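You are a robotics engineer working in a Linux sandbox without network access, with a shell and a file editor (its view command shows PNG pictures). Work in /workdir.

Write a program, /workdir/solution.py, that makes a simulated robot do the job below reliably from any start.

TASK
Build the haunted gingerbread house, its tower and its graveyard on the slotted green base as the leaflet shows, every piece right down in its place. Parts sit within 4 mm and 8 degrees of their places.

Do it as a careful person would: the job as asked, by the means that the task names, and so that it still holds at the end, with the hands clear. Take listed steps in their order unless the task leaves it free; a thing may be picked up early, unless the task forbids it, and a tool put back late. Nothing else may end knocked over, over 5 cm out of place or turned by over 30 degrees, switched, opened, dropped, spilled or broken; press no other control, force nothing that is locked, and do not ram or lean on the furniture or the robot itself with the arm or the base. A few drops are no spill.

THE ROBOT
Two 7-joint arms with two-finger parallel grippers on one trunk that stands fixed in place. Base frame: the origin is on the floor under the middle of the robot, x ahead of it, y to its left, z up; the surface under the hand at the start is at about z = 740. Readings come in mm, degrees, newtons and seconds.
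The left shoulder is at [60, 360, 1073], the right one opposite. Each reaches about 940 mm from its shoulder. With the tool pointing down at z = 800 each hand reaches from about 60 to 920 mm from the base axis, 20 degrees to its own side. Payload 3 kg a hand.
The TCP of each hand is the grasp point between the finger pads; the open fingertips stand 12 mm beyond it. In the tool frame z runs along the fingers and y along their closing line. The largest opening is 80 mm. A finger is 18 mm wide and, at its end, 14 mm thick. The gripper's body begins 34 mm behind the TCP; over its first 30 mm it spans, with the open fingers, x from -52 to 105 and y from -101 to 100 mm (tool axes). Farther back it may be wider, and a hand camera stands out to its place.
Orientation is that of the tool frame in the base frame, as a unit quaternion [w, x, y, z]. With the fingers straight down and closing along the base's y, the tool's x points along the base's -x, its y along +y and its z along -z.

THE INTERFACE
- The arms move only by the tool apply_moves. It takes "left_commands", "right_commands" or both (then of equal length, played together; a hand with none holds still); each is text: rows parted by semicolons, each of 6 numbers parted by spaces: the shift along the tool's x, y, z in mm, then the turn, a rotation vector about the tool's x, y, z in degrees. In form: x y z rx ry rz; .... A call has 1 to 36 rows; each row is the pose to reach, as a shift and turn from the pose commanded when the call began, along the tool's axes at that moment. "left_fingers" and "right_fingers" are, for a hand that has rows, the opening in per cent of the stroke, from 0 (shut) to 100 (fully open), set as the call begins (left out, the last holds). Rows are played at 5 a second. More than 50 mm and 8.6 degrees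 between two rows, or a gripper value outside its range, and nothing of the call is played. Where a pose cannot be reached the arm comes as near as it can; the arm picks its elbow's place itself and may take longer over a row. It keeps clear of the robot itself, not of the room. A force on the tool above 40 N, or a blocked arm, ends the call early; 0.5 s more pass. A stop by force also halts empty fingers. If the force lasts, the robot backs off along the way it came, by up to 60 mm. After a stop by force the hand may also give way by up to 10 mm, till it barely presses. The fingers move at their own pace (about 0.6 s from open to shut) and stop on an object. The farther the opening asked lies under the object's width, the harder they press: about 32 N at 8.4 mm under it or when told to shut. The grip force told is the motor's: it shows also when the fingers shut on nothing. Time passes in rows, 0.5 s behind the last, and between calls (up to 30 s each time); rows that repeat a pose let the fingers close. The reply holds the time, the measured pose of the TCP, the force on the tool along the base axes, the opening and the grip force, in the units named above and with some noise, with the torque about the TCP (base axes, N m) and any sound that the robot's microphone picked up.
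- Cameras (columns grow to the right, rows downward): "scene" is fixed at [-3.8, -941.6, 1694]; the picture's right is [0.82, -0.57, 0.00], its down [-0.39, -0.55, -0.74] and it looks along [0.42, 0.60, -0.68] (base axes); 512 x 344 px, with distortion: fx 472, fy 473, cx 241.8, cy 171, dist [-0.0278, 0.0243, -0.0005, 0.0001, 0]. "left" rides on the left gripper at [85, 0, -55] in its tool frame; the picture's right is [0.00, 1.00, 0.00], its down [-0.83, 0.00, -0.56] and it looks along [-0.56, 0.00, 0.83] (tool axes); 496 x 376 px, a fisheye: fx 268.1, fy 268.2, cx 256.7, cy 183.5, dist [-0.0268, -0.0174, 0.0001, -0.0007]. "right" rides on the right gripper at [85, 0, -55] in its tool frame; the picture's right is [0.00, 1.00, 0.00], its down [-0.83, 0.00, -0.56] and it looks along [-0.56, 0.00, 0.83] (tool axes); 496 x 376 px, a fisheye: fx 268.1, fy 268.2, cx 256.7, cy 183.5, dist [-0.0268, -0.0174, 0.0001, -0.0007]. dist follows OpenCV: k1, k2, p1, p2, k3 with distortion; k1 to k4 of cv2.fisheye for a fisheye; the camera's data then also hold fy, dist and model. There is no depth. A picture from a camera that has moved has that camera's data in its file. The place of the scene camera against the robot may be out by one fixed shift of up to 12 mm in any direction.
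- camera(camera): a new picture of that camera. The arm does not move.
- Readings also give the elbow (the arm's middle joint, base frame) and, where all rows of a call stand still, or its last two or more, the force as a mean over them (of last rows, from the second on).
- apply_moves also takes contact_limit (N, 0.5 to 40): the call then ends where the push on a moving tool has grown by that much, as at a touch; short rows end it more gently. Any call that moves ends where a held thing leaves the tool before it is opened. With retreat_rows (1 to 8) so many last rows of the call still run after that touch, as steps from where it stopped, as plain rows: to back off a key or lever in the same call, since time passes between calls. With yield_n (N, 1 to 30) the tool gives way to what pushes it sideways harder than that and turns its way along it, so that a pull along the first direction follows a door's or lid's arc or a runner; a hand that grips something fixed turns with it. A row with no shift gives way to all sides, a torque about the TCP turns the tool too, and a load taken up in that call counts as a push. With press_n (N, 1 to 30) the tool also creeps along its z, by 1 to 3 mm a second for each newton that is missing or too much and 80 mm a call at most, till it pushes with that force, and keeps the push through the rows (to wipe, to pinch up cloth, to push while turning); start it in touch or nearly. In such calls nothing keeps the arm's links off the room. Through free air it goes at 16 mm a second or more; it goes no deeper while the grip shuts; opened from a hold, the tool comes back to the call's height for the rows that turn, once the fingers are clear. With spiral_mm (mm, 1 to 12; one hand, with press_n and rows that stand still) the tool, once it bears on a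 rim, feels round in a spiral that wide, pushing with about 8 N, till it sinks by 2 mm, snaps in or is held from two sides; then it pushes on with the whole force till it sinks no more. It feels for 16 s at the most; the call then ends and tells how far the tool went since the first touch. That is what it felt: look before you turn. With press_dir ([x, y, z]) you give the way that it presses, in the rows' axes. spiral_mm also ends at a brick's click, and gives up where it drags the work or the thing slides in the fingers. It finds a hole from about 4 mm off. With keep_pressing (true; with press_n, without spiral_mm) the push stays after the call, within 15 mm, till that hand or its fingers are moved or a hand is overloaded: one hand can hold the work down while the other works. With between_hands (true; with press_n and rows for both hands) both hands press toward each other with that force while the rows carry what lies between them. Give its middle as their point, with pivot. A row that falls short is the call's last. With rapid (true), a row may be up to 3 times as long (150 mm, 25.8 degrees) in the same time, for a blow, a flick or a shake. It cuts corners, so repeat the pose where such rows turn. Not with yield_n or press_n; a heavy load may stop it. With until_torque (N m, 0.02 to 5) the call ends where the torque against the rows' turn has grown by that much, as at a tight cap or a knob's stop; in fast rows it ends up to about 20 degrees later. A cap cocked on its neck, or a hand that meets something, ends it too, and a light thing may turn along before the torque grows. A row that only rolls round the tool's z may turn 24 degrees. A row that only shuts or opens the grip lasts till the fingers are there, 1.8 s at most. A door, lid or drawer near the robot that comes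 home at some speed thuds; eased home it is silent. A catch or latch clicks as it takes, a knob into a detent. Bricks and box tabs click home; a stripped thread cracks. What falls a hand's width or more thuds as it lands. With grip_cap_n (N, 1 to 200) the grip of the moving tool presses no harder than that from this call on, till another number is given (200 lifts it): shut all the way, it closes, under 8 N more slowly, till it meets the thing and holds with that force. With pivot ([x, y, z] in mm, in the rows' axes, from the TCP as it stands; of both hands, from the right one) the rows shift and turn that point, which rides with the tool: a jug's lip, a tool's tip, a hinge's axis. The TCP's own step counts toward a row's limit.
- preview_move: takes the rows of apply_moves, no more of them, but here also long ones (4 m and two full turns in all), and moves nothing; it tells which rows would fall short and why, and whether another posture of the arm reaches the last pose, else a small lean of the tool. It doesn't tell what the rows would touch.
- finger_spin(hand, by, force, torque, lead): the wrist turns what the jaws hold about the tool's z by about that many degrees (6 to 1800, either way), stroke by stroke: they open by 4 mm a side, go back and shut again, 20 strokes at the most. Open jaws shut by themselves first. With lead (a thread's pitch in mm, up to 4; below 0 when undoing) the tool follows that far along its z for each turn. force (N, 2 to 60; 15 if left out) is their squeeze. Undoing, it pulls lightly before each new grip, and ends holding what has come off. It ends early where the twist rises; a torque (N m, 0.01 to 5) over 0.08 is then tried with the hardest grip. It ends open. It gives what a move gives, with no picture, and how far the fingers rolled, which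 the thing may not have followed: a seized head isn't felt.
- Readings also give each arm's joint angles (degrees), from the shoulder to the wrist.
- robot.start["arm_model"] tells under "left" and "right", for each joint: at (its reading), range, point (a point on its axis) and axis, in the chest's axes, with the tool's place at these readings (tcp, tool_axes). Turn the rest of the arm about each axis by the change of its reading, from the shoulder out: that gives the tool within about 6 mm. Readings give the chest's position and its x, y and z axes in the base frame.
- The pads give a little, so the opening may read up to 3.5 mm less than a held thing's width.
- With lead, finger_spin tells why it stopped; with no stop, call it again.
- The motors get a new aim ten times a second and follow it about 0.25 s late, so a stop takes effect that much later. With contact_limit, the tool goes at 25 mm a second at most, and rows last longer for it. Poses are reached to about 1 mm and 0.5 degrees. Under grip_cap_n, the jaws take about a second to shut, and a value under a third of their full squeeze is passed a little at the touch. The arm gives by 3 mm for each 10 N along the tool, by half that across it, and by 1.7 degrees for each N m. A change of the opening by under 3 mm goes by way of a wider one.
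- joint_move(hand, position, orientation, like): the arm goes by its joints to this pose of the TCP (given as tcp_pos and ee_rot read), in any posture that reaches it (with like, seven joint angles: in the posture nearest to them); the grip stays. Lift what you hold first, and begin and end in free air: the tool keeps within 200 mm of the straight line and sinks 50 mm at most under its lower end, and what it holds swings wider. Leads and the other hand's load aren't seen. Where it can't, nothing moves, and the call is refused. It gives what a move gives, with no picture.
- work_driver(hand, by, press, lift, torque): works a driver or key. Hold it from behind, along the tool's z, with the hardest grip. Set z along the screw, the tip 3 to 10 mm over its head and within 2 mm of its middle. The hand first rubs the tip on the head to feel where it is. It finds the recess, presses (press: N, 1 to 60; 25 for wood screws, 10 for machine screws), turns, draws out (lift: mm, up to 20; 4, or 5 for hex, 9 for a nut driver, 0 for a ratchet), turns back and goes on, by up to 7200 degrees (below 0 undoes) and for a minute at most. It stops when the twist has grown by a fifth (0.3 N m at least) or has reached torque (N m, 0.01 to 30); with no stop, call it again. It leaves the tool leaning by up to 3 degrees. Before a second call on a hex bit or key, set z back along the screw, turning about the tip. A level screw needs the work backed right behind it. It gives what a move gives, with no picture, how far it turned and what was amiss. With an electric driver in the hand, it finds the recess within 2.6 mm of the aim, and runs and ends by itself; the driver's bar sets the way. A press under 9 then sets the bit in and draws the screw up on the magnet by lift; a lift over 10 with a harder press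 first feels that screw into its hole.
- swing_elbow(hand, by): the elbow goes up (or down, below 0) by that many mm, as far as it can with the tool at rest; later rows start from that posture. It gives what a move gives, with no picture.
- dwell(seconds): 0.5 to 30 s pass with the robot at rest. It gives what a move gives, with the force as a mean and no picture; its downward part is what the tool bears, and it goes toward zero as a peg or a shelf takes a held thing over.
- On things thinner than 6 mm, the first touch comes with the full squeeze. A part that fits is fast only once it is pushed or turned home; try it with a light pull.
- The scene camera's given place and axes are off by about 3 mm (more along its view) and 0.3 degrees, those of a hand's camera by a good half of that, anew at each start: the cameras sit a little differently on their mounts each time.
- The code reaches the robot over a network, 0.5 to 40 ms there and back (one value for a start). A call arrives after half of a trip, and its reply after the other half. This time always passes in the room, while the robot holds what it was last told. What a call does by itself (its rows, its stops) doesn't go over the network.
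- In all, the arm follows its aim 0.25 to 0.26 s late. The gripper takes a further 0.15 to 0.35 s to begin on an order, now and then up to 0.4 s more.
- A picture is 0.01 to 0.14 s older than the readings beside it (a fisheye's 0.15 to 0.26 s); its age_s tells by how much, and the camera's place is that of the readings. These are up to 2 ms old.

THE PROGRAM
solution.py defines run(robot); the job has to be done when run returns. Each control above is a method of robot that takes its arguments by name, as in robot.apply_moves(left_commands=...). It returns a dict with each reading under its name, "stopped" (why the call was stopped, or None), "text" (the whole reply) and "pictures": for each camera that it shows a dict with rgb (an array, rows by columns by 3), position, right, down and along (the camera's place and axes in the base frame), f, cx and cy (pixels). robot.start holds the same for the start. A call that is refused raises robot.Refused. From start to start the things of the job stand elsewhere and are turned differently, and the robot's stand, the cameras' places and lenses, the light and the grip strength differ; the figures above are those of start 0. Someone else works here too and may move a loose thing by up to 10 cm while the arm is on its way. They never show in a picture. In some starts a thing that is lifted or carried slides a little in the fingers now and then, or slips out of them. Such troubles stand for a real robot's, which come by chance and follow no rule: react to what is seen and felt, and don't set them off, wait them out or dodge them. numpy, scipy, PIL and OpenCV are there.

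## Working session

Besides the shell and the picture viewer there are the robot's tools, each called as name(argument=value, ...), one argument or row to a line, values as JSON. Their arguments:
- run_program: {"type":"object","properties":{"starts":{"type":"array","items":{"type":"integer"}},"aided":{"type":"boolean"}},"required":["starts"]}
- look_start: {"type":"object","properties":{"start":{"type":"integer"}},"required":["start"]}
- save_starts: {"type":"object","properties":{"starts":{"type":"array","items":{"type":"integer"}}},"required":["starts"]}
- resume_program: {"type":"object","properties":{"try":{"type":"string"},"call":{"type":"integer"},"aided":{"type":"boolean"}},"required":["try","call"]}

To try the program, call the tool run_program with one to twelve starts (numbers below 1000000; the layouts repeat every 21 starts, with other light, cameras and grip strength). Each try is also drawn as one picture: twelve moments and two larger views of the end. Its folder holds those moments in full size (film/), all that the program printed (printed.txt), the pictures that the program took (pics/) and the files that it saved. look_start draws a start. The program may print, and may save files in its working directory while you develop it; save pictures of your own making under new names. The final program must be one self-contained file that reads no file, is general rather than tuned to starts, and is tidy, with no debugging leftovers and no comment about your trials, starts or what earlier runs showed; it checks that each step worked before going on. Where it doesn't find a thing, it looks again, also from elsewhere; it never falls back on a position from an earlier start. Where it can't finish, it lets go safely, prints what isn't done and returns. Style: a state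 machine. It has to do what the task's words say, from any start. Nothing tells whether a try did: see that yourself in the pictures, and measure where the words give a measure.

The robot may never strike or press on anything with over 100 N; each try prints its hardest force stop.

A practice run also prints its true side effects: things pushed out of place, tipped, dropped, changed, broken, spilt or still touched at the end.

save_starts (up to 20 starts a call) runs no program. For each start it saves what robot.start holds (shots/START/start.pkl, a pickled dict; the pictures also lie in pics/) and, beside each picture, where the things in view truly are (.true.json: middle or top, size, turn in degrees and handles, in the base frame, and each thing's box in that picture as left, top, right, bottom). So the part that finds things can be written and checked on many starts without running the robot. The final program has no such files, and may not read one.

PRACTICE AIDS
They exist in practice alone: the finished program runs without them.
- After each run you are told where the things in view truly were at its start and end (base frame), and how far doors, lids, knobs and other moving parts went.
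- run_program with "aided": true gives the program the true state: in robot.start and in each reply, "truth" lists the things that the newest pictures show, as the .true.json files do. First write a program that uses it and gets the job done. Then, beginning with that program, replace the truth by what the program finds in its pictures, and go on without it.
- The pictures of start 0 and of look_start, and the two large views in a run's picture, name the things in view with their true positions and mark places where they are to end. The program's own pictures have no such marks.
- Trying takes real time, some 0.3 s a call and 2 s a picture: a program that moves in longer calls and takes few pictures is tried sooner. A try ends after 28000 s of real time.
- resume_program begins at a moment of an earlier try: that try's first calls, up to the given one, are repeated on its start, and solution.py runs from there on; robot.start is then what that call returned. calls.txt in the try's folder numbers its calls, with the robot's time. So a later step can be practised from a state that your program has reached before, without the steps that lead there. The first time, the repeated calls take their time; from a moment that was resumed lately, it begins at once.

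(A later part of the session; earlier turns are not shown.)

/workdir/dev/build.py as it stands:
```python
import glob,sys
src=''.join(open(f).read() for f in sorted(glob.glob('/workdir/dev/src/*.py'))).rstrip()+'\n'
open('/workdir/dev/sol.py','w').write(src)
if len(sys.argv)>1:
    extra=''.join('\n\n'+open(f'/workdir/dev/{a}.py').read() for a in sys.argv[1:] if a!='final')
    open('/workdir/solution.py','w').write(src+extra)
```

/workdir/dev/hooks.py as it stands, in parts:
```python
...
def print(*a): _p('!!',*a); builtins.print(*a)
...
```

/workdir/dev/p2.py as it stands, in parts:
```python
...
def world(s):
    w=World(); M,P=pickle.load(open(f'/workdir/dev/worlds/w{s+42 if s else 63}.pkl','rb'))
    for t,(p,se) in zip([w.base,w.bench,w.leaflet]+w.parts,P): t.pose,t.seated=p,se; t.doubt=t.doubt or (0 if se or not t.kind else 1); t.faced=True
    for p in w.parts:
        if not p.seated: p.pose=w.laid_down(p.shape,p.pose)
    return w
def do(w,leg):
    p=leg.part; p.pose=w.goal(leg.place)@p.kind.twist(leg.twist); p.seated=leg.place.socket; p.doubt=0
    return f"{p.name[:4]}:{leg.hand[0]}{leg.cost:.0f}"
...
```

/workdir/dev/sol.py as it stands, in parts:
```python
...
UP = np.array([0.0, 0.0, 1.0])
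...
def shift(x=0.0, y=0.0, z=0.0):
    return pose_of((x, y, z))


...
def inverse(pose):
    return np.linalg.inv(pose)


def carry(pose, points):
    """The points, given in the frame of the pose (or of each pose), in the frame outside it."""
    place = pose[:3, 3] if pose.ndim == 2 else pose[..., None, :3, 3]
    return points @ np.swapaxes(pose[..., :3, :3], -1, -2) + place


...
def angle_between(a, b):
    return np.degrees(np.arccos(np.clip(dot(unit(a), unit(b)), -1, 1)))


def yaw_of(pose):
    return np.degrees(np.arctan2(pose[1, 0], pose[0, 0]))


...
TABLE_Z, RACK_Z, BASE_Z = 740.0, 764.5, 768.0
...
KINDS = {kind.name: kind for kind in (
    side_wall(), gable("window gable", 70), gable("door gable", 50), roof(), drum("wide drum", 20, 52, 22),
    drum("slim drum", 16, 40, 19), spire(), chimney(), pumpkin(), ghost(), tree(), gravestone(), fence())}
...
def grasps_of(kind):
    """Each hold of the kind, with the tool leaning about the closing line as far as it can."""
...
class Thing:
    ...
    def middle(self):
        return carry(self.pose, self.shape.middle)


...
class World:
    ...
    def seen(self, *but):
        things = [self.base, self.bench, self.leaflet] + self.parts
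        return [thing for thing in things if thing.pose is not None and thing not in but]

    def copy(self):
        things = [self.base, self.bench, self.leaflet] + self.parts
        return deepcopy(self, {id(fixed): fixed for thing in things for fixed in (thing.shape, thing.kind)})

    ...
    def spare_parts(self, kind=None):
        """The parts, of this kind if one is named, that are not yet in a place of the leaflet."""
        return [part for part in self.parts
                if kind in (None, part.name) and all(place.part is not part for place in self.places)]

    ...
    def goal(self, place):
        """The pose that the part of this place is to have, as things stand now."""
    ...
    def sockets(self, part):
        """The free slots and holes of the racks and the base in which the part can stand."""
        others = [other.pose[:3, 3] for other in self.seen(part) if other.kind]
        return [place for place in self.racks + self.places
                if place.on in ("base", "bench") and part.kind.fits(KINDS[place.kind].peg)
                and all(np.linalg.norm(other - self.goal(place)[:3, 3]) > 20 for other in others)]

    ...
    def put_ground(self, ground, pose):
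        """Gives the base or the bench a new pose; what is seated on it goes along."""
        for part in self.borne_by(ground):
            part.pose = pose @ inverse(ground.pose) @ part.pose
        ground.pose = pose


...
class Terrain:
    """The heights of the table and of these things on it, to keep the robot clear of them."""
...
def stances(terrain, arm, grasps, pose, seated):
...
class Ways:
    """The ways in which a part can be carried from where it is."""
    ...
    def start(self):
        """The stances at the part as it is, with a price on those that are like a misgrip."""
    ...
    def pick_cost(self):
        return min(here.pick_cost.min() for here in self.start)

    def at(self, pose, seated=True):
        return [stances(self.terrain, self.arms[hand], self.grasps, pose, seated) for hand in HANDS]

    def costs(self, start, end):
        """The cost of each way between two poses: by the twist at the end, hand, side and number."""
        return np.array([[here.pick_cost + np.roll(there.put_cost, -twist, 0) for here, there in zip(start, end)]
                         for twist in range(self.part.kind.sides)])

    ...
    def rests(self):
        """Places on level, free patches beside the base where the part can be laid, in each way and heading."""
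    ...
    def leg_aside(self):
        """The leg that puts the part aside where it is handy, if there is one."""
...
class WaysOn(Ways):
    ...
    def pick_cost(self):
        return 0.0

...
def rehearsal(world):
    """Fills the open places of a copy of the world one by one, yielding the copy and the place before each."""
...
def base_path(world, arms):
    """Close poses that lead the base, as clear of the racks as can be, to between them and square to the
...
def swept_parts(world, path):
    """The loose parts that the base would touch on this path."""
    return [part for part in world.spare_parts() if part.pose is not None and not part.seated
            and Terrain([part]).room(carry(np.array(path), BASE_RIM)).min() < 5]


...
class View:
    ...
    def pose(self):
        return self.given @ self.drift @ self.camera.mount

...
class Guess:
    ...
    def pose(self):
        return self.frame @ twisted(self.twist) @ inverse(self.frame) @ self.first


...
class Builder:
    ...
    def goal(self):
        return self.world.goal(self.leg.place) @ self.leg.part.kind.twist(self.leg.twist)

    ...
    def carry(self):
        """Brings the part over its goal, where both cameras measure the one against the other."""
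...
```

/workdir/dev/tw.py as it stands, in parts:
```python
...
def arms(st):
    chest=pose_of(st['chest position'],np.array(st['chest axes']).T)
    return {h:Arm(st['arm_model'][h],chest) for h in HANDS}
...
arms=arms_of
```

```bash
cd /workdir/dev; cat src/90_builder.py; cat hooks.py drops.py; cat p2.py
```

```text
# ----------------------------------------------------------------------------------------------
# The job
# ----------------------------------------------------------------------------------------------

class State(Enum):
    SURVEY = auto()
    PLAN = auto()
    FIND = auto()
    PICK = auto()
    DRAW = auto()
    LIFT = auto()
    CARRY = auto()
    INSERT = auto()
    CHECK = auto()
    INSPECT = auto()
    RECOVER = auto()
    FINISH = auto()
    DONE = auto()


# Where a part may wait to be measured, in the frame of its goal.
HOVERS = [(x, y, z) for z in (22, 36, 60, 100) for x, y in ((0, 0), (0, 8), (0, -8), (8, 0), (-8, 0))]
TOUCH, PRESS = 6.0, 9.0
PATIENCE, MOST_STEPS = 3, 90


class Builder:
    """The state machine. Each state is a method that returns the next one."""

    def __init__(self, robot):
        self.world = World()
        self.body = Body(robot, self.world)
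        self.eyes = Eyes(self.body)
        self.leg = self.origin = self.trusted = None
        self.path, self.early, self.barred, self.counts = [], [], [], Counter()

    def run(self):
        state = State.SURVEY
        while state is not State.DONE:
            if self.count(len(self.world.open_places())) > MOST_STEPS:
                state = State.FINISH
            try:
                state = getattr(self, state.name.lower())()
            except (Setback, self.body.robot.Refused) as setback:
                print(f"{state.name.lower()}: {setback}")
                state = State.DONE if state is State.FINISH else State.RECOVER
        for place in self.world.open_places():
            print(f"not done: step {place.step}, {place.kind}")

    def count(self, event):
        """Counts an event and returns how often it has now happened."""
        self.counts[event] += 1
        return self.counts[event]

    def survey(self):
        """Finds everything, and the way along which the base has to be drawn, if it has."""
        world = self.world
        self.eyes.survey((-40, 0, 40)[self.count("survey") % 3])
        if any(part.pose is None for part in world.parts) and self.count(("missing", len(world.open_places()))) == 1:
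            return State.SURVEY
        self.path = base_path(world, self.body.arms) if world.places[1].part is None and self.counts["draw"] < 3 else []
        self.early = None
        return State.PLAN

    def plan(self):
        """Chooses the next leg: a part that is in the way, the base, or the leaflet's next part."""
        world, arms = self.world, self.body.arms
        if not world.open_places():
            return State.INSPECT
        if self.early is None:
            self.early = swept_parts(world, self.path) if self.path else shut_in(world, arms)
        while self.early:
            part = self.early[0]
            self.leg = part.pose is not None and self.count(part) < 6 and Ways(world, arms, part).leg_aside()
            if self.leg:
                return State.PICK
            self.early.remove(part)
        if self.path and world.places[0].part:
            self.leg = handle_leg(world, arms, world.places[0], self.path)
            if self.leg:
                return State.PICK
            self.path = []
        self.leg = best_leg(world, arms, world.open_places()[0])
        if self.leg:
            return State.PICK
        return State.SURVEY if self.count(("no way", world.open_places()[0])) < 4 else State.FINISH

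    def find(self):
        """Looks for a part that is not where it was thought to be."""
        part, self.early, before = self.leg.part, None, self.leg.part.middle
        self.world.reopen(part)
        if self.eyes.find_again(part):
            self.trusted = part if np.linalg.norm(part.middle - before) < 4 else None
            return State.PLAN
        part.pose, part.fallen = None, True
        return State.SURVEY

    def pick(self):
        """Checks from close by where the part is, and grips it."""
        body, leg = self.body, self.leg
        hand, part, planned = leg.hand, leg.part, leg.part.pose
        hover = planned @ leg.grasp @ shift(z=-APPROACH)
        body.park(OTHER[hand])
        part.misgrips.append(planned @ leg.grasp)
        body.travel(hand, body.arms[hand].solve(hover[None], leg.joints[None])[0][0], leg.opening)
        part.misgrips.pop()
        if not self.eyes.confirm(part, self.eyes.look(hand)) and part is not self.trusted:
            return State.FIND
        distance, angle = apart(planned @ leg.grasp, part.pose @ leg.grasp)
        if distance > 5 or angle > 10:
            return State.PLAN
        tool, self.trusted = part.pose @ leg.grasp, None
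        met = self.reach_for(tool)
        if not met:
            body.fingers(hand, 0)
        if met or not -5 < body.gap(hand) - leg.width < 3:
            print(f"pick: the fingers {'met something at' if met else 'did not close on'} the {part.name}")
            part.misgrips.append(tool)
            part.fallen = not part.seated
            body.fingers(hand, leg.opening)
            body.slide(hand, hover, 15)
            return State.FIND
        offset = twisted(twist_of(inverse(tool) @ body.tool(hand)) * (1, 0, 1, 0, 1, 0))
        body.loads[hand], self.barred, self.counts["setback"] = (part, inverse(leg.grasp @ offset)), [], 0
        return State.DRAW if self.path and leg.place.part is part else State.LIFT

    def reach_for(self, tool):
        """Brings the open fingers to this pose, or by touch to just above the floor if they are to be that
        low. Returns why they were stopped before, if they were."""
        body, hand = self.body, self.leg.hand
        low = Terrain([self.world.bench, self.world.base]).finger_room(tool[None], self.leg.opening)[0] < 2.5
        met = body.slide(hand, tool @ shift(z=-28), 15) or body.slide(hand, shift(z=2 * low) @ tool, 5, contact_limit=TOUCH)
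        if met:
            return met
        body.settle(hand, shift(z=2 * low) @ tool, 0.7)
        if low and body.slide(hand, shift(z=-3) @ tool, 1, contact_limit=2):
            body.slide(hand, shift(z=0.6) @ body.tool(hand))
        return None

    def draw(self):
        """Draws the base along its path by the side wall in the hand."""
        body, world, hand = self.body, self.world, self.leg.hand
        handle = inverse(world.base.pose) @ body.tool(hand)
        self.count("draw")
        stopped = body.play(hand, [pose @ handle for pose in self.path], contact_limit=20)
        reached = body.tool(hand) @ inverse(handle)
        world.put_ground(world.base, shift(*reached[:2, 3], BASE_Z) @ turn(z=yaw_of(reached)))
        self.let_go(self.leg.opening)
        world.reopen(self.leg.part)
        if stopped:
            print(f"draw: the base did not go all the way: {stopped}")
        return State.SURVEY

    def lift(self):
        """Lifts the gripped part clear."""
        body, hand, part = self.body, self.leg.hand, self.leg.part
        self.origin = Place(0, part.name, inverse(self.world.bench.pose) @ part.pose, "bench", part.seated)
        part.seated, part.doubt = False, 0
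        part.misgrips.append(body.tool(hand))
        body.play(hand, [shift(z=z) @ body.tool(hand) for z in (4, 10, 20, APPROACH)])
        self.keep_hold()
        part.misgrips, part.fallen = [], False
        return State.CARRY

    def holds(self):
        """Whether the leg's part is in the fingers."""
        self.body.place_loads()
        return self.body.gap(self.leg.hand) > 3

    def keep_hold(self):
        if not self.holds():
            raise Setback(f"the {self.leg.part.name} has left the fingers")

    def goal(self):
        return self.world.goal(self.leg.place) @ self.leg.part.kind.twist(self.leg.twist)

    def take_aim(self):
        """Chooses how the part is let go as it now sits in the fingers, and another place if that has become hard."""
        ways, last, due = WaysOn(self.body, self.leg, self.barred), self.leg, self.world.open_places()[0]
        leg = ways.leg(last.place, None, heading_costs(last.part) if last.place is due else last.later)
        if leg.cost > last.cost + 5:
            leg = cheapest([leg, ways.first_leg(due) if due.kind == last.part.name else None]) or ways.leg_aside()
        leg = leg or cheapest([ways.leg(self.origin, None, 0)])
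        if not leg:
            raise Setback(f"there is nowhere to put the {last.part.name} as it is held")
        self.leg = leg

    def hover_posture(self):
        """A posture that holds the part over its goal, with some room around it."""
        body, hand, goal = self.body, self.leg.hand, self.goal()
        level = turn(z=yaw_of(goal))[:3, :3]
        tools = np.array([shift(*(level @ hover)) @ goal @ inverse(body.loads[hand][1]) for hover in HOVERS])
        postures, strains = body.arms[hand].solve(tools, np.tile(self.leg.joints, (len(tools), 1)))
        rooms = body.room_along(hand, postures, body.terrain(), body.arms[OTHER[hand]].trunk, [self.leg.width])
        return postures[np.where(np.isfinite(strains), np.minimum(rooms, 5), -np.inf).argmax()]

    def carry(self):
        """Brings the part over its goal, where both cameras measure the one against the other."""
        body, eyes, hand, part = self.body, self.eyes, self.leg.hand, self.leg.part
        self.take_aim()
        body.travel(hand, self.hover_posture())
        self.keep_hold()
        watcher = eyes.move_to_see([OTHER[hand]], part, [unit(part.middle - eyes.lens(each)[:3, 3])
                                                         for each in (HANDS if self.counts["setback"] else [hand])])
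        views = eyes.look(hand, *[watcher] * bool(watcher))
        self.keep_hold()
        ground, below = self.world.ground(self.leg.place), self.world.below(self.leg.place)
        if not eyes.follow_ground(ground, views):
            raise Setback(f"the {ground.name} is not where it was")
        if below and not eyes.confirm(below.part, views, 150):
            if self.counts["setback"] >= PATIENCE - 1:
                self.world.reopen(below.part)
            raise Setback(f"the {below.kind} is not in its place")
        if not eyes.measure_load(hand, views) and not self.counts["setback"]:
            raise Setback(f"the {part.name} does not show in the fingers")
        self.take_aim()
        goal = self.goal()
        aside, angle = np.linalg.norm((goal - part.pose)[:2, 3]), apart(goal, part.pose)[1]
        return State.INSERT if aside < 14 and angle < 12 else State.CARRY

    def insert(self):
        """Lowers the part until it touches; if it is not down yet, presses and feels for the socket."""
        body, hand, part, socket = self.body, self.leg.hand, self.leg.part, self.leg.place.socket
        tool = self.goal() @ inverse(body.loads[hand][1])
        hover, above = body.tool(hand), shift(z=PEG + 3) @ tool

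        def height():
            return body.tool(hand)[2, 3] - tool[2, 3]

        def press(**options):
            down = body.tool(hand)[:3, :3].T @ -UP
            body.play(hand, [body.tool(hand)], press_n=PRESS, press_dir=down.round(4).tolist(), **options)

        stopped = body.slide(hand, shift(z=max(height(), PEG + 6)) @ tool, 5, contact_limit=TOUCH)
        stopped = stopped or body.slide(hand, above, 4, contact_limit=TOUCH)
        if not stopped:
            body.settle(hand, above, 0.3)
            body.slide(hand, shift(z=-4) @ tool, 2, contact_limit=TOUCH if socket else 3)
        self.keep_hold()
        if socket and PEG / 2 < height() < PEG + 4:
            press(spiral_mm=4)
        if socket and 2 < height() < PEG / 2:
            press()
        self.keep_hold()
        short = height()
        if short > PEG / 2:
            body.slide(hand, shift(z=hover[2, 3] - body.tool(hand)[2, 3]) @ body.tool(hand), 8)
            raise Setback(f"the {part.name} stopped {short:.0f} mm short")
        self.let_go(self.leg.opening)
        part.seated = socket
        return State.CHECK

    def let_go(self, opening):
        body, hand = self.body, self.leg.hand
        body.fingers(hand, opening)
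        body.loads[hand] = None
        body.play(hand, [body.tool(hand) @ shift(z=-back) for back in (4, 12, 24, APPROACH)])

    def check(self):
        """Looks whether the part that was let go sits right; only then is its place filled."""
        eyes, part, place = self.eyes, self.leg.part, self.leg.place
        if place is not self.world.open_places()[0]:
            part.stopovers, self.early = part.stopovers + 1, None
        if not place.socket:
            part.doubt = 2
            return State.PLAN
        views = eyes.look(*[hand for hand in HANDS if hand == self.leg.hand or not self.body.is_parked(hand)])
        eyes.follow_ground(self.world.ground(place), views)
        right = eyes.measure_seat(part, self.goal(), views)
        if right is None:
            part.fallen = True
            return State.FIND
        if not right:
            print(f"check: the {part.name} does not sit right")
        elif place is self.world.open_places()[0] and place.kind == part.name and self.faces_right(part, place):
            self.world.fill(place, part)
        return State.PLAN

    def faces_right(self, part, place):
        """Whether a part with one face looks the way that the leaflet shows, or can be turned no better."""
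        if part.kind.faces > 1:
            return True
        part.faced = 0.0
        self.eyes.find_face(part, [])
        return part.faced < FACED or self.count("face") > 3 or apart(part.pose, self.world.goal(place))[1] < 6

    def inspect(self):
        """Looks the finished work over. A part that no longer sits right is placed again."""
        world, eyes, views = self.world, self.eyes, []
        for _ in range(3):
            views += eyes.look_closely(world.base, views, distances=(300, 380))
        eyes.follow_ground(world.base, views)
        for place in world.places[::-1]:
            part = place.part
            verdict = judge(views, part.shape, part.pose, world.seen(part))
            if verdict.edges > LIKELY or verdict.seen < 100 or world.bears(place):
                continue
            if not eyes.measure_seat(part, part.pose, views):
                print(f"inspect: the {part.name} no longer sits right")
                world.reopen(part)
        return State.PLAN if world.open_places() and self.count("inspect") < 3 else State.FINISH

    def recover(self):
        """After a setback: goes on with the part if it is still held, else looks for it or at everything."""
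        body = self.body
        body.rest()
        if not any(body.loads.values()):
            return State.SURVEY
        if self.holds() and self.count("setback") < 3 * PATIENCE:
            self.barred += [self.leg.place] * (self.counts["setback"] % PATIENCE == 0)
            return State.CARRY
        part = self.leg.part
        self.set_down()
        part.pose, part.doubt, part.fallen = self.world.laid_down(part.shape, part.pose), 15, True
        return State.FIND

    def set_down(self):
        """Lowers what is still in the fingers until it touches, and lets go."""
        body, hand = self.body, self.leg.hand
        if self.holds():
            body.slide(hand, shift(z=-300) @ body.tool(hand), 5, contact_limit=3)
            body.place_loads()
            self.let_go(min(STROKE, body.gap(hand) + 10))
        else:
            body.loads[hand] = None
            body.fingers(hand, 12)

    def finish(self):
        """Lets go and takes the hands away."""
        if any(self.body.loads.values()):
            self.set_down()
        for hand in HANDS:
            self.body.park(hand)
        return State.DONE


def run(robot):
    Builder(robot).run()
import time, pickle, resource, builtins, traceback
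_T0=time.time(); _LOG=[]; _B=[None]; _LAST=[None]; _F=open('dbg.txt','w')
def _p(*a): builtins.print(*a,file=_F,flush=True)
def print(*a): _p('!!',*a); builtins.print(*a)
def _r(a,n=1): return np.round(np.asarray(a,float),n).tolist()
def _tw(a,b):
    d=inverse(a)@b; return _r(np.r_[d[:3,3],rotation_vector(d[:3,:3])])
def _wrap(cls,name,after):
    f=getattr(cls,name)
    def g(self,*a,**k):
        r=f(self,*a,**k); after(self,r,*a,**k); return r
    setattr(cls,name,g)
def _state(name):
    f=getattr(Builder,name)
    def g(self):
        c=time.process_time(); _B[0]=self
        try:
            r=f(self); _snap(self,r)
            if _STOP and _STOP(self,name,r): return State.DONE
            return r
        finally:
            l=self.leg
            _p(f"[{self.body.reading['clock']:.0f}s c{_N[0]} p{_N[1]} cpu{time.process_time()-c:.1f}] {name}"+(f" {l.part.name} {l.hand} cost {l.cost:.1f} w{l.width:.0f} lean {angle_between((l.part.pose@l.grasp)[:3,2],-UP):.0f} -> {l.place.on} {l.place.kind} step {l.place.step}" if l and name=='plan' and l.part.pose is not None else ''))
            w=self.world
            _LOG.append((name,_N[0],_N[1],[(t.pose,t.seated,t.faced,t.doubt) for t in [w.base,w.bench,w.leaflet]+w.parts],[w.parts.index(p.part) if p.part else None for p in w.places],{h:(c.mount,c.tints) for h,c in self.eyes.cameras.items()} if name=='survey' else None))
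            pickle.dump((_LOG,_V),open('log.pkl','wb'))
    setattr(Builder,name,g)
for _n in State:
    if _n is not State.DONE: _state(_n.name.lower())
_N=[0,0]; _V=[]; _RESUME=None; _STOP=None
class _Robot:
    def __init__(s,r): s.r=r; s.start=r.start; s.Refused=r.Refused
    def __getattr__(s,n):
        def g(**k):
            _N[0]+=1; _N[1]+=n=='camera'
            r=getattr(s.r,n)(**k)
            if n=='apply_moves' and (r['stopped'] or 'press_n' in k):
                h='left' if 'left_commands' in k else 'right'
                _p('      stop:',str(r['stopped'])[:70],'F',r[h+'_contact_force'],'spiral' if 'spiral_mm' in k else 'press' if 'press_n' in k else '',[v for q,v in r.items() if 'first touch' in q])
            if n=='apply_moves': _LAST[0]=k,r['text']
            snd=[(q,v) for q,v in r.items() if 'sound' in q or 'heard' in q]
            if snd: _p('      sound',snd)
            return r
        return g
def _look(self,r,*hands):
    b=self.body; w=self.world
    for h,v in zip(hands,r): _V.append((h,[(b.gap(x),b.tool(x)) for x in HANDS],[t.pose for t in [w.base,w.bench,w.leaflet]+w.parts],self.cameras[h].mount,{x:(w.parts.index(l[0]),l[1]) for x,l in b.loads.items() if l},v.drift))
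_wrap(Eyes,'look',_look)
_judge=judge; _last=[None,True]
def judge(views,shape,pose,others):
    v=_judge(views,shape,pose,others)
    if _last[0] is None or _last[1] or v.edges>_last[0].edges: _last[0]=v
    return v
_found=[None]
_wrap(Search,'near',lambda s,r,*a:_found.__setitem__(0,r) if _found[0] is None or r.worth>_found[0].worth else None)
_wrap(Search,'best',lambda s,r,*a:_found.__setitem__(0,r))
def _moved(cls,name,get):
    f=getattr(cls,name)
    def g(self,*a,**k):
        _found[0]=None; _last[:]=None,name!='measure_load'
        t=get(self,*a); p=None if t.pose is None else t.pose.copy(); r=f(self,*a,**k); q=t.pose; v=_found[0].verdict if _found[0] else _last[0]
        _p(f"    {name} {t.name} p{_N[1]}",r,_tw(p,q) if p is not None and q is not None and name!='search' else None if q is None else (_r(q[:3,3]),round(angle_between(q[:3,2],UP)),t.seated),f"e{v.edges:.2f} n{v.seen:.0f}" if v else '',f"w{_found[0].worth:.2f}" if _found[0] else '', f'faced {t.faced:.1f}' if t.faced else '')
        return r
    setattr(cls,name,g)
for _n in ('follow_ground','confirm','search','measure_seat','find_ground'): _moved(Eyes,_n,lambda s,t,*a:t)
_moved(Eyes,'measure_load',lambda s,h,*a:s.body.loads[h][0])
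def _short(self,r,hand,poses,*a,**k):
    if r=='the arm fell short': _p('      SHORT',_LAST[0][0],'\n',_LAST[0][1])
_wrap(Body,'play',_short)
_lg=Builder.let_go
def _let_go(self,o):
    h=self.leg.hand
    if self.leg.place.part is None: _p('    release',_tw(self.goal(),self.leg.part.pose),'F',self.body.reading[h+'_contact_force'],'gap',self.body.gap(h),'lean %.0f'%angle_between(self.body.tool(h)[:3,2],-UP))
    _lg(self,o)
Builder.let_go=_let_go
def run(robot):
    try:
        if _RESUME:
            b,st,n=_load(_RESUME[0],_RESUME[1],_Robot(robot),*_RESUME[2:]); _N[0]=n[0]; b.body.reading=robot.start
            def first(): del b.survey; return State[st]
            b.survey=first; b.run()
        else: Builder(_Robot(robot)).run()
    except Exception: _p(traceback.format_exc()); raise
    w=_B[0].world
    _p('final',[(p.name,_r(p.middle,0)) for p in w.parts if p.pose is not None])
    print('sim %.0f s, real %.0f s, cpu %.0f s, mem %.0f MB'%(_B[0].body.reading['clock'],time.time()-_T0,time.process_time(),resource.getrusage(0).ru_maxrss/1000))
import io, zlib
_FIXED={**{('k',n):k for n,k in KINDS.items()},**{('s',n):k.shape for n,k in KINDS.items()},('b',0):BASE,('b',1):BENCH,('b',2):LEAFLET}
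_IDS={id(v):k for k,v in _FIXED.items()}
class _Pk(pickle.Pickler):
    def persistent_id(s,o): return 'robot' if isinstance(o,_Robot) else _IDS.get(id(o))
def _snap(b,state):
    r=b.body.reading; b.body.reading={k:v for k,v in r.items() if k not in('pictures','arm_model')}
    f=io.BytesIO()
    class P(_Pk):
        def reducer_override(s,o):
            if type(o).__name__ in _CLASSES and type(o) is globals()[type(o).__name__]: return (_new,(type(o).__name__,),o.__dict__)
            return NotImplemented
        def persistent_id(s,o): return 'new' if o is _new else _Pk.persistent_id(s,o)
    P(f).dump((b,state.name,list(_N))); b.body.reading=r
    with open('snaps.pkl','ab') as g: pickle.dump((_N[0],state.name,zlib.compress(f.getvalue())),g)
_CLASSES=('Builder','World','Body','Eyes','Camera','Arm','Thing','Place',"Leg","Aim")
def _new(n): return object.__new__(globals()[n])
def _load(folder,call,robot=None,state=None):
    g=open(f'/workdir/runs/{folder}/snaps.pkl','rb')
    while True:
        c,s,z=pickle.load(g)
        if c==call and state in (None,s): break
    class U(pickle.Unpickler):
        def persistent_load(s,k): return robot if k=='robot' else _new if k=='new' else _FIXED[tuple(k)]
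    return U(io.BytesIO(zlib.decompress(z))).load()
_ORDER=[12,13,14,0,3,15,11]; _DROPPED={14,0,3,15,11}; _DIAG=True
_DROP=[]; _RNG=[None]
_play=Body.play
def _dplay(self,hand,poses,opening=None,**o):
    poses=list(poses)
    if _DROP and self.loads[hand] and len(poses)>4 and not o:
        k=int(_DROP.pop()*len(poses))
        if k: _play(self,hand,poses[:k])
        self.place_loads(); _p('    DROP at',_r(self.loads[hand][0].middle,0))
        _play(self,hand,poses[k:k+2],min(80,self.gap(hand)+14))
        _play(self,hand,[self.tool(hand)],0)
        return 'the held thing left the tool'
    return _play(self,hand,poses,opening,**o)
Body.play=_dplay
_init=Builder.__init__
def _dinit(self,robot):
    _init(self,robot); w=self.world
    self.todrop=[w.places[i] for i in _DROPPED]
    if _ORDER: w.places=[w.places[i] for i in _ORDER]
    self.seed=int(robot.start['pictures']['left']['rgb'].sum())%1000
Builder.__init__=_dinit
_lift=Builder.lift
def _dlift(self):
    r=_lift(self); pl=self.world.open_places()[0]
    if pl in self.todrop and self.leg.part.name==pl.kind:
        self.todrop.remove(pl); self.seed+=1; _DROP.append(np.random.default_rng(self.seed).uniform(0.05,0.95))
    return r
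Builder.lift=_dlift
_plan=Builder.plan
def _dplan(self):
    o=self.world.open_places()
    if o and _ORDER and (self.count(('plans',o[0]))>7 or self.counts[('no way',o[0])]>1):
        _p('    SKIP',o[0].kind); self.world.places.remove(o[0])
    return _plan(self)
Builder.plan=_dplan
if _ORDER: Builder.inspect=lambda self: State.FINISH
if _DIAG:
    _G=grasps_of(KINDS['gravestone']); _h=np.abs(_G.tools[0][:,0,1]); _G.costs[(_h>0.1)&(_h<0.95)]-=3
from data import *
def world(s):
    w=World(); M,P=pickle.load(open(f'/workdir/dev/worlds/w{s+42 if s else 63}.pkl','rb'))
    for t,(p,se) in zip([w.base,w.bench,w.leaflet]+w.parts,P): t.pose,t.seated=p,se; t.doubt=t.doubt or (0 if se or not t.kind else 1); t.faced=True
    for p in w.parts:
        if not p.seated: p.pose=w.laid_down(p.shape,p.pose)
    return w
def do(w,leg):
    p=leg.part; p.pose=w.goal(leg.place)@p.kind.twist(leg.twist); p.seated=leg.place.socket; p.doubt=0
    return f"{p.name[:4]}:{leg.hand[0]}{leg.cost:.0f}"
if __name__=='__main__':
  for s in map(int,sys.argv[1:]):
    w=world(s); A=arms(start(s)); t0=time.time(); out=[]
    g=better_base_pose(w,A); out.append('%.0fs'%(time.time()-t0))
    if g is not None:
        path=base_path(w,g); sw=swept_parts(w,path)
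        T=Terrain([w.bench,w.leaflet])
        out.append(f"BASE {carry(inverse(w.bench.pose),g[:3,3]).round()} n{len(path)} room {T.room(carry(np.array(path),BASE_RIM)).min()} swept {[p.name for p in sw]} {time.time()-t0:.0f}s")
        for p in sw:
            l=leg_aside(w,A,p); out.append('early '+(do(w,l) if l else 'NONE'))
        w.put_ground(w.base,g)
    for p in shut_in(w,A):
        l=leg_aside(w,A,p); out.append('shut '+(do(w,l) if l else 'NONE'))
    out.append('%.0fs'%(time.time()-t0))
    for pl in w.places:
        for n in range(4):
            l=best_leg(w,A,pl)
            if l is None: out.append('**NONE '+pl.kind); p=w.spare_parts(pl.kind)[0]; p.pose=w.goal(pl); pl.part=p; break
            r=do(w,l)
            if l.place is pl and heading_costs(l.part)[l.twist]<10:
                pl.part=l.part
                if l.cost>3 or n: out.append(r+('(head)' if heading_costs(l.part)[l.twist] else ''))
                break
            out.append(r+'>'+(l.place.on if l.place.socket else 'lie%.0f'%angle_between(l.place.pose[:3,2],UP)))
    print(s,f'{time.time()-t0:.0f}s',' '.join(out),flush=True)
```

```bash
cd /workdir/dev; cat p2m.py; cat data.py | head -80; cat snap.py rp.py nw.py; ls /workdir/runs | tail -50; pgrep -fa python
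```

```text
from p2 import *
for s in map(int,sys.argv[1:]):
    w=world(s); A=arms(start(s)); t0=time.time(); out=[]
    path=base_path(w,A)
    if path:
        g=path[-1]; sw=swept_parts(w,path)
        out.append(f"BASE {carry(inverse(w.bench.pose),g[:3,3]).round()[:2]} yaw {yaw_of(g):.0f} {time.time()-t0:.0f}s")
        for p in sw:
            l=Ways(w,A,p).leg_aside(); out.append('early '+(do(w,l) if l else 'NONE'))
        w.put_ground(w.base,g)
    for _ in range(6):
        for p in shut_in(w,A):
            l=Ways(w,A,p).leg_aside(); out.append('shut '+(do(w,l)+('' if l.place.socket else 'lie') if l else 'NONE'))
            if l: break
        else: break
    for pl in w.places:
        for n in range(5):
            l=best_leg(w,A,pl)
            if l is None: out.append('**NONE '+pl.kind); p=w.spare_parts(pl.kind)[0]; p.pose=w.goal(pl); p.seated=True; pl.part=p; break
            r=do(w,l)
            if l.place is pl and heading_costs(l.part)[l.twist]<10:
                pl.part=l.part
                if l.cost>3 or n: out.append(r+('(head)' if heading_costs(l.part)[l.twist] else ''))
                break
            l.part.stopovers+=1
            out.append(r+'>'+(l.place.on if l.place.socket else 'lie%.0f'%angle_between(l.place.pose[:3,2],UP)))
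    print(s,f'{time.time()-t0:.0f}s',' '.join(out),flush=True)
from tw import *
import glob
def pic(f):
    p=json.load(open(f.replace('.png','.json'))); p['rgb']=cv2.imread(f)[...,::-1].copy(); return p
def survey(s):
    d=glob.glob(f'/workdir/runs/01[23]_start{s}')[0]
    cams={h:Camera() for h in HANDS}; V=[]
    for f in sorted(glob.glob(d+'/pics/*.png')):
        if 'scene' in f: continue
        h=f.split('_')[-1][:-4]; p=pic(f)
        T=pose_of(p['position'],np.array([p['right'],p['down'],p['along']]).T)@inverse(LENS)
        v=View(p,cams[h],[(gripper_shape(80),T)]); v.file=f; v.hand=h; V.append(v)
    return V
def labels(v,w,step=2):
    "solid colour id per pixel, thing index"
    g=np.stack(np.meshgrid(np.arange(0,496,step),np.arange(0,376,step)),-1); rays=v.rays(g.reshape(-1,2).astype(float))
    depth=np.where(rays[:,2]<0,(TABLE_Z-v.eye[2])/np.minimum(rays[:,2],-1e-6),np.inf)
    P=carry(inverse(w.bench.pose),v.eye+rays*np.minimum(depth,5000)[:,None]); lab=np.where((np.abs(P[:,0])<520)&(P[:,1]>-195)&(P[:,1]<185),PALE,-1)
    for t in w.seen():
        e,r=carry(inverse(t.pose),v.eye),rays@t.pose[:3,:3]
        near=np.nonzero(np.linalg.norm(np.cross(r,t.shape.middle-e),axis=1)<t.shape.radius)[0]
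        if not len(near): continue
        for so in t.shape.solids:
            d=so.entry(e,r[near]); m=d<depth[near]; depth[near[m]]=d[m]; lab[near[m]]=so.colour if not getattr(t,'skip',0) else -1
    for sh,T in v.grippers: lab[sh.entry(T,v.eye,rays)<depth]=-1
    lab[np.linalg.norm(g.reshape(-1,2)-v.centre,axis=1)>245]=-1
    return lab.reshape(g.shape[:2])

def rays(v,pixels):
    flat=(pixels-v.centre)/v.focal; angle=bent=np.maximum(np.linalg.norm(flat,axis=-1,keepdims=True),1e-9)
    for _ in range(8): angle=np.minimum(bent/np.polyval(v.bend,angle**2),1.4)
    return np.concatenate([flat/bent*np.sin(angle),np.cos(angle)],-1)@v.pose[:3,:3].T
View.rays=rays
COL=np.array([(100,100,100),(80,140,255),(230,190,120),(0,160,0),(130,60,0),(160,0,200),(255,120,0),(220,0,0),(0,70,70),(70,0,40),(255,255,0),(0,0,60)],np.float32)
def classes(v): return np.einsum('cij,ck->ijk',v.chances,COL).clip(0,255).astype(np.uint8)
def overlay(v,things,k=1,box=None,others=None):
    im=(255*(v.rgb/255)**.75).astype(np.uint8); x0,y0,x1,y1=box or (0,0,496,376)
    im=cv2.warpAffine(im,np.array([[k,0,-k*x0],[0,k,-k*y0]],float),(int(k*(x1-x0)),int(k*(y1-y0))),flags=cv2.INTER_CUBIC)
    for t in things:
        e,px,o=visible_outline(v,t.shape,t.pose,[a for a in (others or things) if a is not t])
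        for p in px: cv2.circle(im,(int(round((p[0]-x0)*k*8)),int(round((p[1]-y0)*k*8))),5 if k<2 else 8,(0,255,255),-1,cv2.LINE_AA,3)
    return im[::-1,::-1]
def crop(v,t,things,n=200,m=1.25):
    c=v.pixels(t.middle); r=t.shape.radius*v.scale(t.middle)*m
    return cv2.resize(overlay(v,[t],n/2/r,(c[0]-r,c[1]-r,c[0]+r,c[1]+r),things),(n,n))
def grid(ims,cols,out='/workdir/dev/a.png'):
    ims=list(ims)
    while len(ims)%cols: ims.append(0*ims[0])
    cv2.imwrite(out,np.vstack([np.hstack(ims[i:i+cols]) for i in range(0,len(ims),cols)])[...,::-1])
def text(im,t):
    im=np.ascontiguousarray(im); cv2.putText(im,t,(3,13),0,.42,(255,255,0),1); return im
def load(d,sel=None):
    cams={h:Camera() for h in HANDS}; V=[]
    for f in sorted(glob.glob(d+'/pics/*.png')):
        if 'scene' in f: continue
        h=f.split('_')[-1][:-4]; p=pic(f)
        T=pose_of(p['position'],np.array([p['right'],p['down'],p['along']]).T)@inverse(LENS)
        v=View(p,cams[h],[(gripper_shape(80),T)]); v.file=f; v.hand=h; v.n=int(f.split('/')[-1][:3]); V.append(v)
    return V
def staged(s):
    V=survey(s); w=World(); M,P=pickle.load(open(f'/workdir/dev/worlds/w{s}.pkl','rb'))
    V[0].camera.mount,V[1].camera.mount=M
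    for t,(p,se) in zip([w.base,w.bench,w.leaflet]+w.parts,P): t.pose,t.seated=p,se
    return V,w
def part(w,n): return next(p for p in w.parts if p.name==n)
def raw(v,c,r,n):
    c,r=v.pixels(c),r*v.scale(c); return cv2.resize(overlay(v,[],n/2/r,(c[0]-r,c[1]-r,c[0]+r,c[1]+r)),(n,n))
import sys,os; os.chdir('/tmp'); sys.path.insert(0,'/workdir/dev')
from data import *
import data
exec(open('/workdir/dev/hooks.py').read().split('import io, zlib')[1].join(['import io,zlib\n_Robot=type(None)\n','']))
def snaps(folder):
    g=open(f'/workdir/runs/{folder}/snaps.pkl','rb'); out=[]
    while True:
        try: c,s,z=pickle.load(g); out.append((c,s))
        except EOFError: return out
def at(folder,call,state=None): return _load(folder,call,None,state)[0]
class Aim: pass
from data import *
class Run:
    def __init__(s,n):
        s.d=sorted(glob.glob(f'/workdir/runs/*_start{n}' if isinstance(n,int) else f'/workdir/runs/{n}'))[-1]
        s.L,s.V=pickle.load(open(s.d+'/log.pkl','rb'))
        s.files=[f for f in sorted(glob.glob(s.d+'/pics/*.png')) if '/000_' not in f]
        s.cams={h:Camera() for h in HANDS}
        for l in s.L:
            if l[5]:
                for h in HANDS: s.cams[h].mount,s.cams[h].tints=l[5][h][:2]
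                break
    def view(s,p):
        "p counts from 1, as in the printed log"
        h,g,poses,mount,loads=s.V[p-1][:5]; t=s.cams[h].tints.copy()
        v=View(pic(s.files[p-1]),s.cams[h],[(gripper_shape(round(a)),T) for a,T in g]); v.hand=h; v.n=p; v.loads=loads; v.tools=dict(zip(HANDS,[T for a,T in g]))
        if len(s.V[p-1])>5: v.drift=s.V[p-1][5]
        if t.any(): s.cams[h].tints=t
        return v
    def world(s,p,after=True):
        "the world after the state that took picture p, or as it was when p was taken"
        w=World(); l=next(l for l in s.L if l[2]>=p) if after else [l for l in s.L if l[2]<p][-1]
        T=[w.base,w.bench,w.leaflet]+w.parts
        for t,x in zip(T,l[3]): t.pose,t.seated,t.faced,t.doubt=x
        if not after:
            for t,x in zip(T,s.V[p-1][2]): t.pose=x
            for h,(i,it) in s.V[p-1][4].items(): w.parts[i].pose=s.V[p-1][1][HANDS.index(h)][1]@it
        for pl,i in zip(w.places,l[4]): pl.part=None if i is None else w.parts[i]
        return w
    def show(s,ps,name=None,k=1,cols=3,m=1.5,after=True,n=330):
        ims=[]
        for p in ps:
            v=s.view(p); w=s.world(p,after)
            if name:
                c=[q for q in w.seen() if q.name==name]; t=min(c,key=lambda q:min(np.linalg.norm(q.middle-T[:3,3]) for T in v.tools.values()))
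                cc=v.pixels(t.middle); r=t.shape.radius*v.scale(t.middle)*m
                ims.append(text(cv2.resize(overlay(v,w.seen(),n/2/r,(cc[0]-r,cc[1]-r,cc[0]+r,cc[1]+r)),(n,n)),f'{p} {v.hand}'))
            else: ims.append(text(overlay(v,w.seen(),k),f'{p} {v.hand}'))
        grid(ims,cols)
if __name__=='__main__':
    a=sys.argv; R=Run(int(a[1]) if a[1].isdigit() else a[1]); ps=list(map(int,a[2].split(',')))
    R.show(ps,a[3].replace('_',' ') if len(a)>3 and a[3]!='-' else None,cols=min(len(ps),4 if len(a)>3 and a[3]!='-' else 3),after=len(a)<5)
from snap import *
def cases(fs):
    for f in fs:
        S=snaps(f); seen=set()
        for (c,s),(c2,s2) in zip(S,S[1:]):
            if s=='PLAN' and s2 in('SURVEY','FINISH') and c2==c:
                b=at(f,c,s); w=b.world
                if not w.open_places(): continue
                for p in w.spare_parts(w.open_places()[0].kind):
                    if p.pose is None or p.seated: continue
                    k=(p.name,tuple((p.middle[:2]/15).round()))
                    if k not in seen: seen.add(k); yield f,c,b,p
if __name__=='__main__':
  for f,c,b,p in cases(sys.argv[1:]):
    w=b.world; W=Ways(w,b.body.arms,p); end=W.at(w.goal(w.open_places()[0]))
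    print(f,c,p.name,'bench',carry(inverse(w.bench.pose),p.middle).round(),'tilt',round(angle_between(p.pose[:3,2],UP)),'face',round(angle_between(p.pose[:3,1],UP)),'pick',[(np.isfinite(s.pick_cost).sum().item(),s.pick_cost.min().round(1).item()) for s in W.start],'put',[e.put_cost.min().round(1).item() for e in end],flush=True)
007_start21
008_start21
009_start28
010_start19
011_start19
012_start42
012_start43
012_start44
012_start45
012_start46
012_start47
012_start48
012_start49
012_start50
012_start51
012_start52
013_start53
013_start54
013_start55
013_start56
013_start57
013_start58
013_start59
013_start60
013_start61
013_start62
013_start63
014_start64
015_start65
015_start68
015_start69
015_start70
016_start67
016_start71
016_start72
016_start73
016_start74
016_start79
017_start67
018_start0
019_start85
019_start86
019_start89
019_start91
020_start100
020_start104
020_start88
020_start92
020_start94
020_start95
```

```bash
cd /workdir/dev; export OMP_NUM_THREADS=1; python build.py hooks >/dev/null; cat > t3.py <<'E'
from p2 import *
for s in (3,16,19):
    w=world(s); A=arms(start(s))
    print(s,'bench',w.bench.pose[:3,3].round(),'base',carry(inverse(w.bench.pose),w.base.pose[:3,3]).round(),yaw_of(w.base.pose).round())
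    for y in (-15,-45,-75,-105):
        w2=w.copy(); w2.put_ground(w2.base,w2.bench.pose@shift(0,y,BASE_Z-RACK_Z))
        out=[]
        for p in w2.spare_parts(): p.pose=None if not p.seated else p.pose
        for later,pl in rehearsal(w2):
            T=Terrain([t for t in later.seen() if t is not later.spare_parts(pl.kind)[0]]); g=grasps_of(KINDS[pl.kind])
            out.append('%s %.1f'%(pl.kind[:4],min(stances(T,a,g,later.goal(pl),True).put_cost.min() for a in A.values())))
        print('  ',y,w2.base.pose[:2,3].round(),' '.join(out),flush=True)
    for p in w.parts:
        if p.name in('window gable','ghost'): print('  ',p.name,p.middle.round(),carry(inverse(w.bench.pose),p.middle).round(),p.seated,round(angle_between(p.pose[:3,2],UP)),[h.pick_cost.min().round(1) for h in Ways(w,A,p).start])
E
timeout 500 python t3.py; cat p2m.out | tail -2
```

```text
3 bench [781. -91. 764.] base [-45.  19.   4.] 3.0
   -15 [766. -91.] side 0.0 side 0.1 wind 0.7 door 0.0 roof 0.0 wide 0.1 slim 0.0 spir 0.1 chim 0.0 pump 1.5 ghos 0.4 tree 0.5 grav 0.5 grav 3.4 grav 0.3 fenc 0.4 fenc 0.4
   -45 [736. -91.] side 0.0 side 0.0 wind 0.1 door 0.0 roof 0.0 wide 0.1 slim 0.0 spir 0.2 chim 0.0 pump 1.6 ghos 0.3 tree 0.1 grav 0.5 grav 3.4 grav 0.3 fenc 0.4 fenc 0.4
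   -75 [706. -91.] side 0.0 side 0.0 wind 0.0 door 0.0 roof 0.0 wide 0.1 slim 0.0 spir 0.1 chim 0.0 pump 1.7 ghos 0.3 tree 0.0 grav 0.5 grav 3.4 grav 0.3 fenc 0.4 fenc 0.4
   -105 [676. -90.] side 0.0 side 0.0 wind 0.0 door 0.0 roof 0.0 wide 0.1 slim 0.0 spir 0.1 chim 0.0 pump 1.7 ghos 0.3 tree 0.0 grav 0.5 grav 3.4 grav 0.3 fenc 0.4 fenc 0.4
   window gable [882. 123. 812.] [-215.  100.   48.] True 0 [np.float64(3.6), np.float64(inf)]
   ghost [ 640. -508.  753.] [ 418. -137.  -12.] False 98 [np.float64(inf), np.float64(0.4)]
16 bench [731.  59. 764.] base [-52.  55.   4.] 1.0
   -15 [716.  59.] side 0.0 side 0.0 wind 0.0 door 0.0 roof 0.0 wide 0.1 slim 0.0 spir 0.1 chim 0.0 pump 1.4 ghos 0.4 tree 0.0 grav 1.1 grav 3.4 grav 0.3 fenc 0.4 fenc 0.4
   -45 [686.  59.] side 0.0 side 0.0 wind 0.0 door 0.0 roof 0.0 wide 0.0 slim 0.0 spir 0.1 chim 0.0 pump 2.2 ghos 0.4 tree 0.0 grav 1.3 grav 3.4 grav 0.2 fenc 0.4 fenc 0.4
   -75 [656.  59.] side 0.0 side 0.0 wind 0.0 door 0.0 roof 0.0 wide 0.1 slim 0.0 spir 0.1 chim 0.0 pump 1.4 ghos 0.4 tree 0.0 grav 1.6 grav 3.5 grav 0.2 fenc 0.4 fenc 0.4
   -105 [626.  59.] side 0.0 side 0.0 wind 0.0 door 0.0 roof 0.0 wide 0.1 slim 0.0 spir 0.1 chim 0.0 pump 1.4 ghos 0.4 tree 0.0 grav 1.9 grav 3.5 grav 0.2 fenc 0.4 fenc 0.4
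   window gable [830. 275. 812.] [-215.  100.   48.] True 0 [np.float64(0.0), np.float64(inf)]
   ghost [ 600. -363.  753.] [ 422. -132.  -12.] False 98 [np.float64(inf), np.float64(0.4)]
19 bench [729. -42. 764.] base [ -9. -20.   4.] -16.0
   -15 [714. -42.] side 0.0 side 0.0 wind 0.1 door 0.0 roof 0.0 wide 0.1 slim 0.0 spir 0.1 chim 0.0 pump 1.6 ghos 0.4 tree 0.0 grav 0.7 grav 3.4 grav 0.3 fenc 0.4 fenc 0.4
   -45 [684. -42.] side 0.0 side 0.0 wind 0.0 door 0.0 roof 0.0 wide 0.1 slim 0.0 spir 0.1 chim 0.0 pump 2.7 ghos 0.4 tree 0.0 grav 0.8 grav 3.4 grav 0.3 fenc 0.4 fenc 0.4
   -75 [654. -42.] side 0.0 side 0.0 wind 0.0 door 0.0 roof 0.0 wide 0.1 slim 0.0 spir 0.1 chim 0.0 pump 1.7 ghos 0.4 tree 0.0 grav 0.9 grav 3.5 grav 0.3 fenc 0.4 fenc 0.4
   -105 [624. -42.] side 0.0 side 0.0 wind 0.0 door 0.0 roof 0.0 wide 0.1 slim 0.0 spir 0.1 chim 0.0 pump 1.6 ghos 0.4 tree 0.0 grav 1.1 grav 3.5 grav 0.3 fenc 0.4 fenc 0.4
   window gable [829. 173. 812.] [-215.  100.   47.] True 0 [np.float64(0.1), np.float64(inf)]
   ghost [ 669. -236.  779.] [195. -60.  15.] True 0 [np.float64(0.5), np.float64(0.0)]
12 45s spir:r8>lie31 spir:r0 pump:r9>bench pump:r4 grav:l4 grav:l8>bench grav:l5
13 55s slim:r11>lie90 slim:r5(head) spir:r5 pump:r7>bench pump:r3 ghos:r6>bench ghos:l3 grav:l9>bench grav:l5
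```

```bash
cd /workdir/dev; export OMP_NUM_THREADS=1; cat > t3.py <<'E'
from p2 import *
s=3
w=world(s); A=arms(start(s))
path=base_path(w,A); print(len(path))
for p in swept_parts(w,path):
    l=Ways(w,A,p).leg_aside(); print(do(w,l))
w.put_ground(w.base,path[-1])
def report(pl):
    p=w.spare_parts(pl.kind)[0]; W=Ways(w,A,p); end=W.at(w.goal(pl))
    print(p.name,'heading',p.pose[:3,2].round(2),'pick',[(np.isfinite(h.pick_cost).sum(),h.pick_cost.min().round(1)) for h in W.start],'put',[(np.isfinite(h.put_cost).sum(),h.put_cost.min().round(1)) for h in end])
    for stop in w.sockets(p)+list(W.rests()):
        m=W.at(w.goal(stop),stop.socket)
        print('   ',stop.on,stop.socket,w.goal(stop)[:3,3].round(),w.goal(stop)[:3,2].round(1),'there',W.costs(W.start,m).min().round(1),'on',W.costs(m,end).min().round(1),'pick',[h.pick_cost.min().round(1) for h in m])
for pl in w.places:
    if pl.kind in('window gable','ghost'): report(pl)
    p=w.spare_parts(pl.kind)[0]; p.pose=w.goal(pl); p.seated=True; pl.part=p
E
timeout 500 python t3.py | sed 's/np.float64//g;s/np.int64//g'
```

```text
80
spir:r4
chim:r0
pump:r0
window gable heading [-0. -0.  1.] pick [((1), (3.6)), ((0), (inf))] put [((4), (6.2)), ((59), (0.7))]
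    bench True [882. 123. 764.] [-0. -0.  1.] there 7.2 on inf pick [(3.6), (inf)]
    base True [831. -67. 768.] [-0. -0.  1.] there inf on 1.4 pick [(6.2), (0.7)]
    bench False [664. 422. 744.] [ 0. -1.  0.] there inf on inf pick [(5.1), (inf)]
    bench False [623. 399. 744.] [ 0.9 -0.5  0. ] there inf on inf pick [(5.1), (inf)]
    bench False [623. 351. 744.] [0.9 0.5 0. ] there inf on inf pick [(5.1), (inf)]
    bench False [664. 327. 744.] [0. 1. 0.] there inf on inf pick [(5.1), (inf)]
    bench False [706. 351. 744.] [-0.9  0.5  0. ] there inf on inf pick [(5.1), (inf)]
    bench False [706. 399. 744.] [-0.9 -0.5  0. ] there inf on inf pick [(5.1), (inf)]
    bench False [769. 421. 744.] [ 0. -1.  0.] there inf on inf pick [(5.1), (inf)]
    bench False [728. 398. 744.] [ 0.9 -0.5  0. ] there inf on inf pick [(5.1), (inf)]
    bench False [728. 350. 744.] [0.9 0.5 0. ] there inf on inf pick [(5.1), (inf)]
    bench False [769. 326. 744.] [0. 1. 0.] there inf on inf pick [(5.1), (inf)]
    bench False [811. 350. 744.] [-0.9  0.5  0. ] there inf on inf pick [(5.1), (inf)]
    bench False [811. 398. 744.] [-0.9 -0.5  0. ] there inf on inf pick [(5.1), (inf)]
ghost heading [-0.28 -0.95 -0.15] pick [((0), (inf)), ((32), (0.4))] put [((43), (0.4)), ((21), (0.6))]
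    bench True [ 779. -286.  764.] [-0. -0.  1.] there inf on 1.1 pick [(inf), (0.0)]
    bench True [ 778. -356.  764.] [-0. -0.  1.] there inf on 1.1 pick [(inf), (0.0)]
    bench True [ 778. -426.  764.] [-0. -0.  1.] there inf on 1.1 pick [(inf), (0.0)]
    bench True [ 719. -286.  764.] [-0. -0.  1.] there inf on 1.1 pick [(inf), (0.0)]
    bench True [ 718. -356.  764.] [-0. -0.  1.] there inf on 1.0 pick [(inf), (0.0)]
    base True [733.  17. 768.] [-0. -0.  1.] there inf on 0.8 pick [(0.4), (0.6)]
    bench False [ 657. -526.  755.] [ 0.  -1.  -0.1] there 0.7 on inf pick [(inf), (0.3)]
    bench False [ 644. -533.  755.] [ 0.9 -0.5 -0.1] there 0.8 on inf pick [(inf), (0.4)]
    bench False [ 644. -547.  755.] [ 0.9  0.5 -0.1] there 0.9 on inf pick [(inf), (0.3)]
    bench False [ 657. -555.  755.] [ 0.   1.  -0.1] there 0.7 on inf pick [(inf), (0.3)]
    bench False [ 670. -547.  755.] [-0.9  0.5 -0.1] there 0.7 on inf pick [(inf), (0.3)]
    bench False [ 670. -533.  755.] [-0.9 -0.5 -0.1] there 0.7 on inf pick [(inf), (0.3)]
    bench False [ 762. -511.  755.] [ 0.  -1.  -0.1] there 0.7 on inf pick [(inf), (0.3)]
    bench False [ 750. -519.  755.] [ 0.9 -0.5 -0.1] there 0.7 on inf pick [(inf), (0.3)]
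    bench False [ 750. -533.  755.] [ 0.9  0.5 -0.1] there 0.9 on inf pick [(inf), (0.3)]
    bench False [ 762. -540.  755.] [ 0.   1.  -0.1] there 0.7 on inf pick [(inf), (0.3)]
    bench False [ 775. -533.  755.] [-0.9  0.5 -0.1] there 0.7 on inf pick [(inf), (0.3)]
    bench False [ 775. -519.  755.] [-0.9 -0.5 -0.1] there 0.7 on inf pick [(inf), (0.3)]
```

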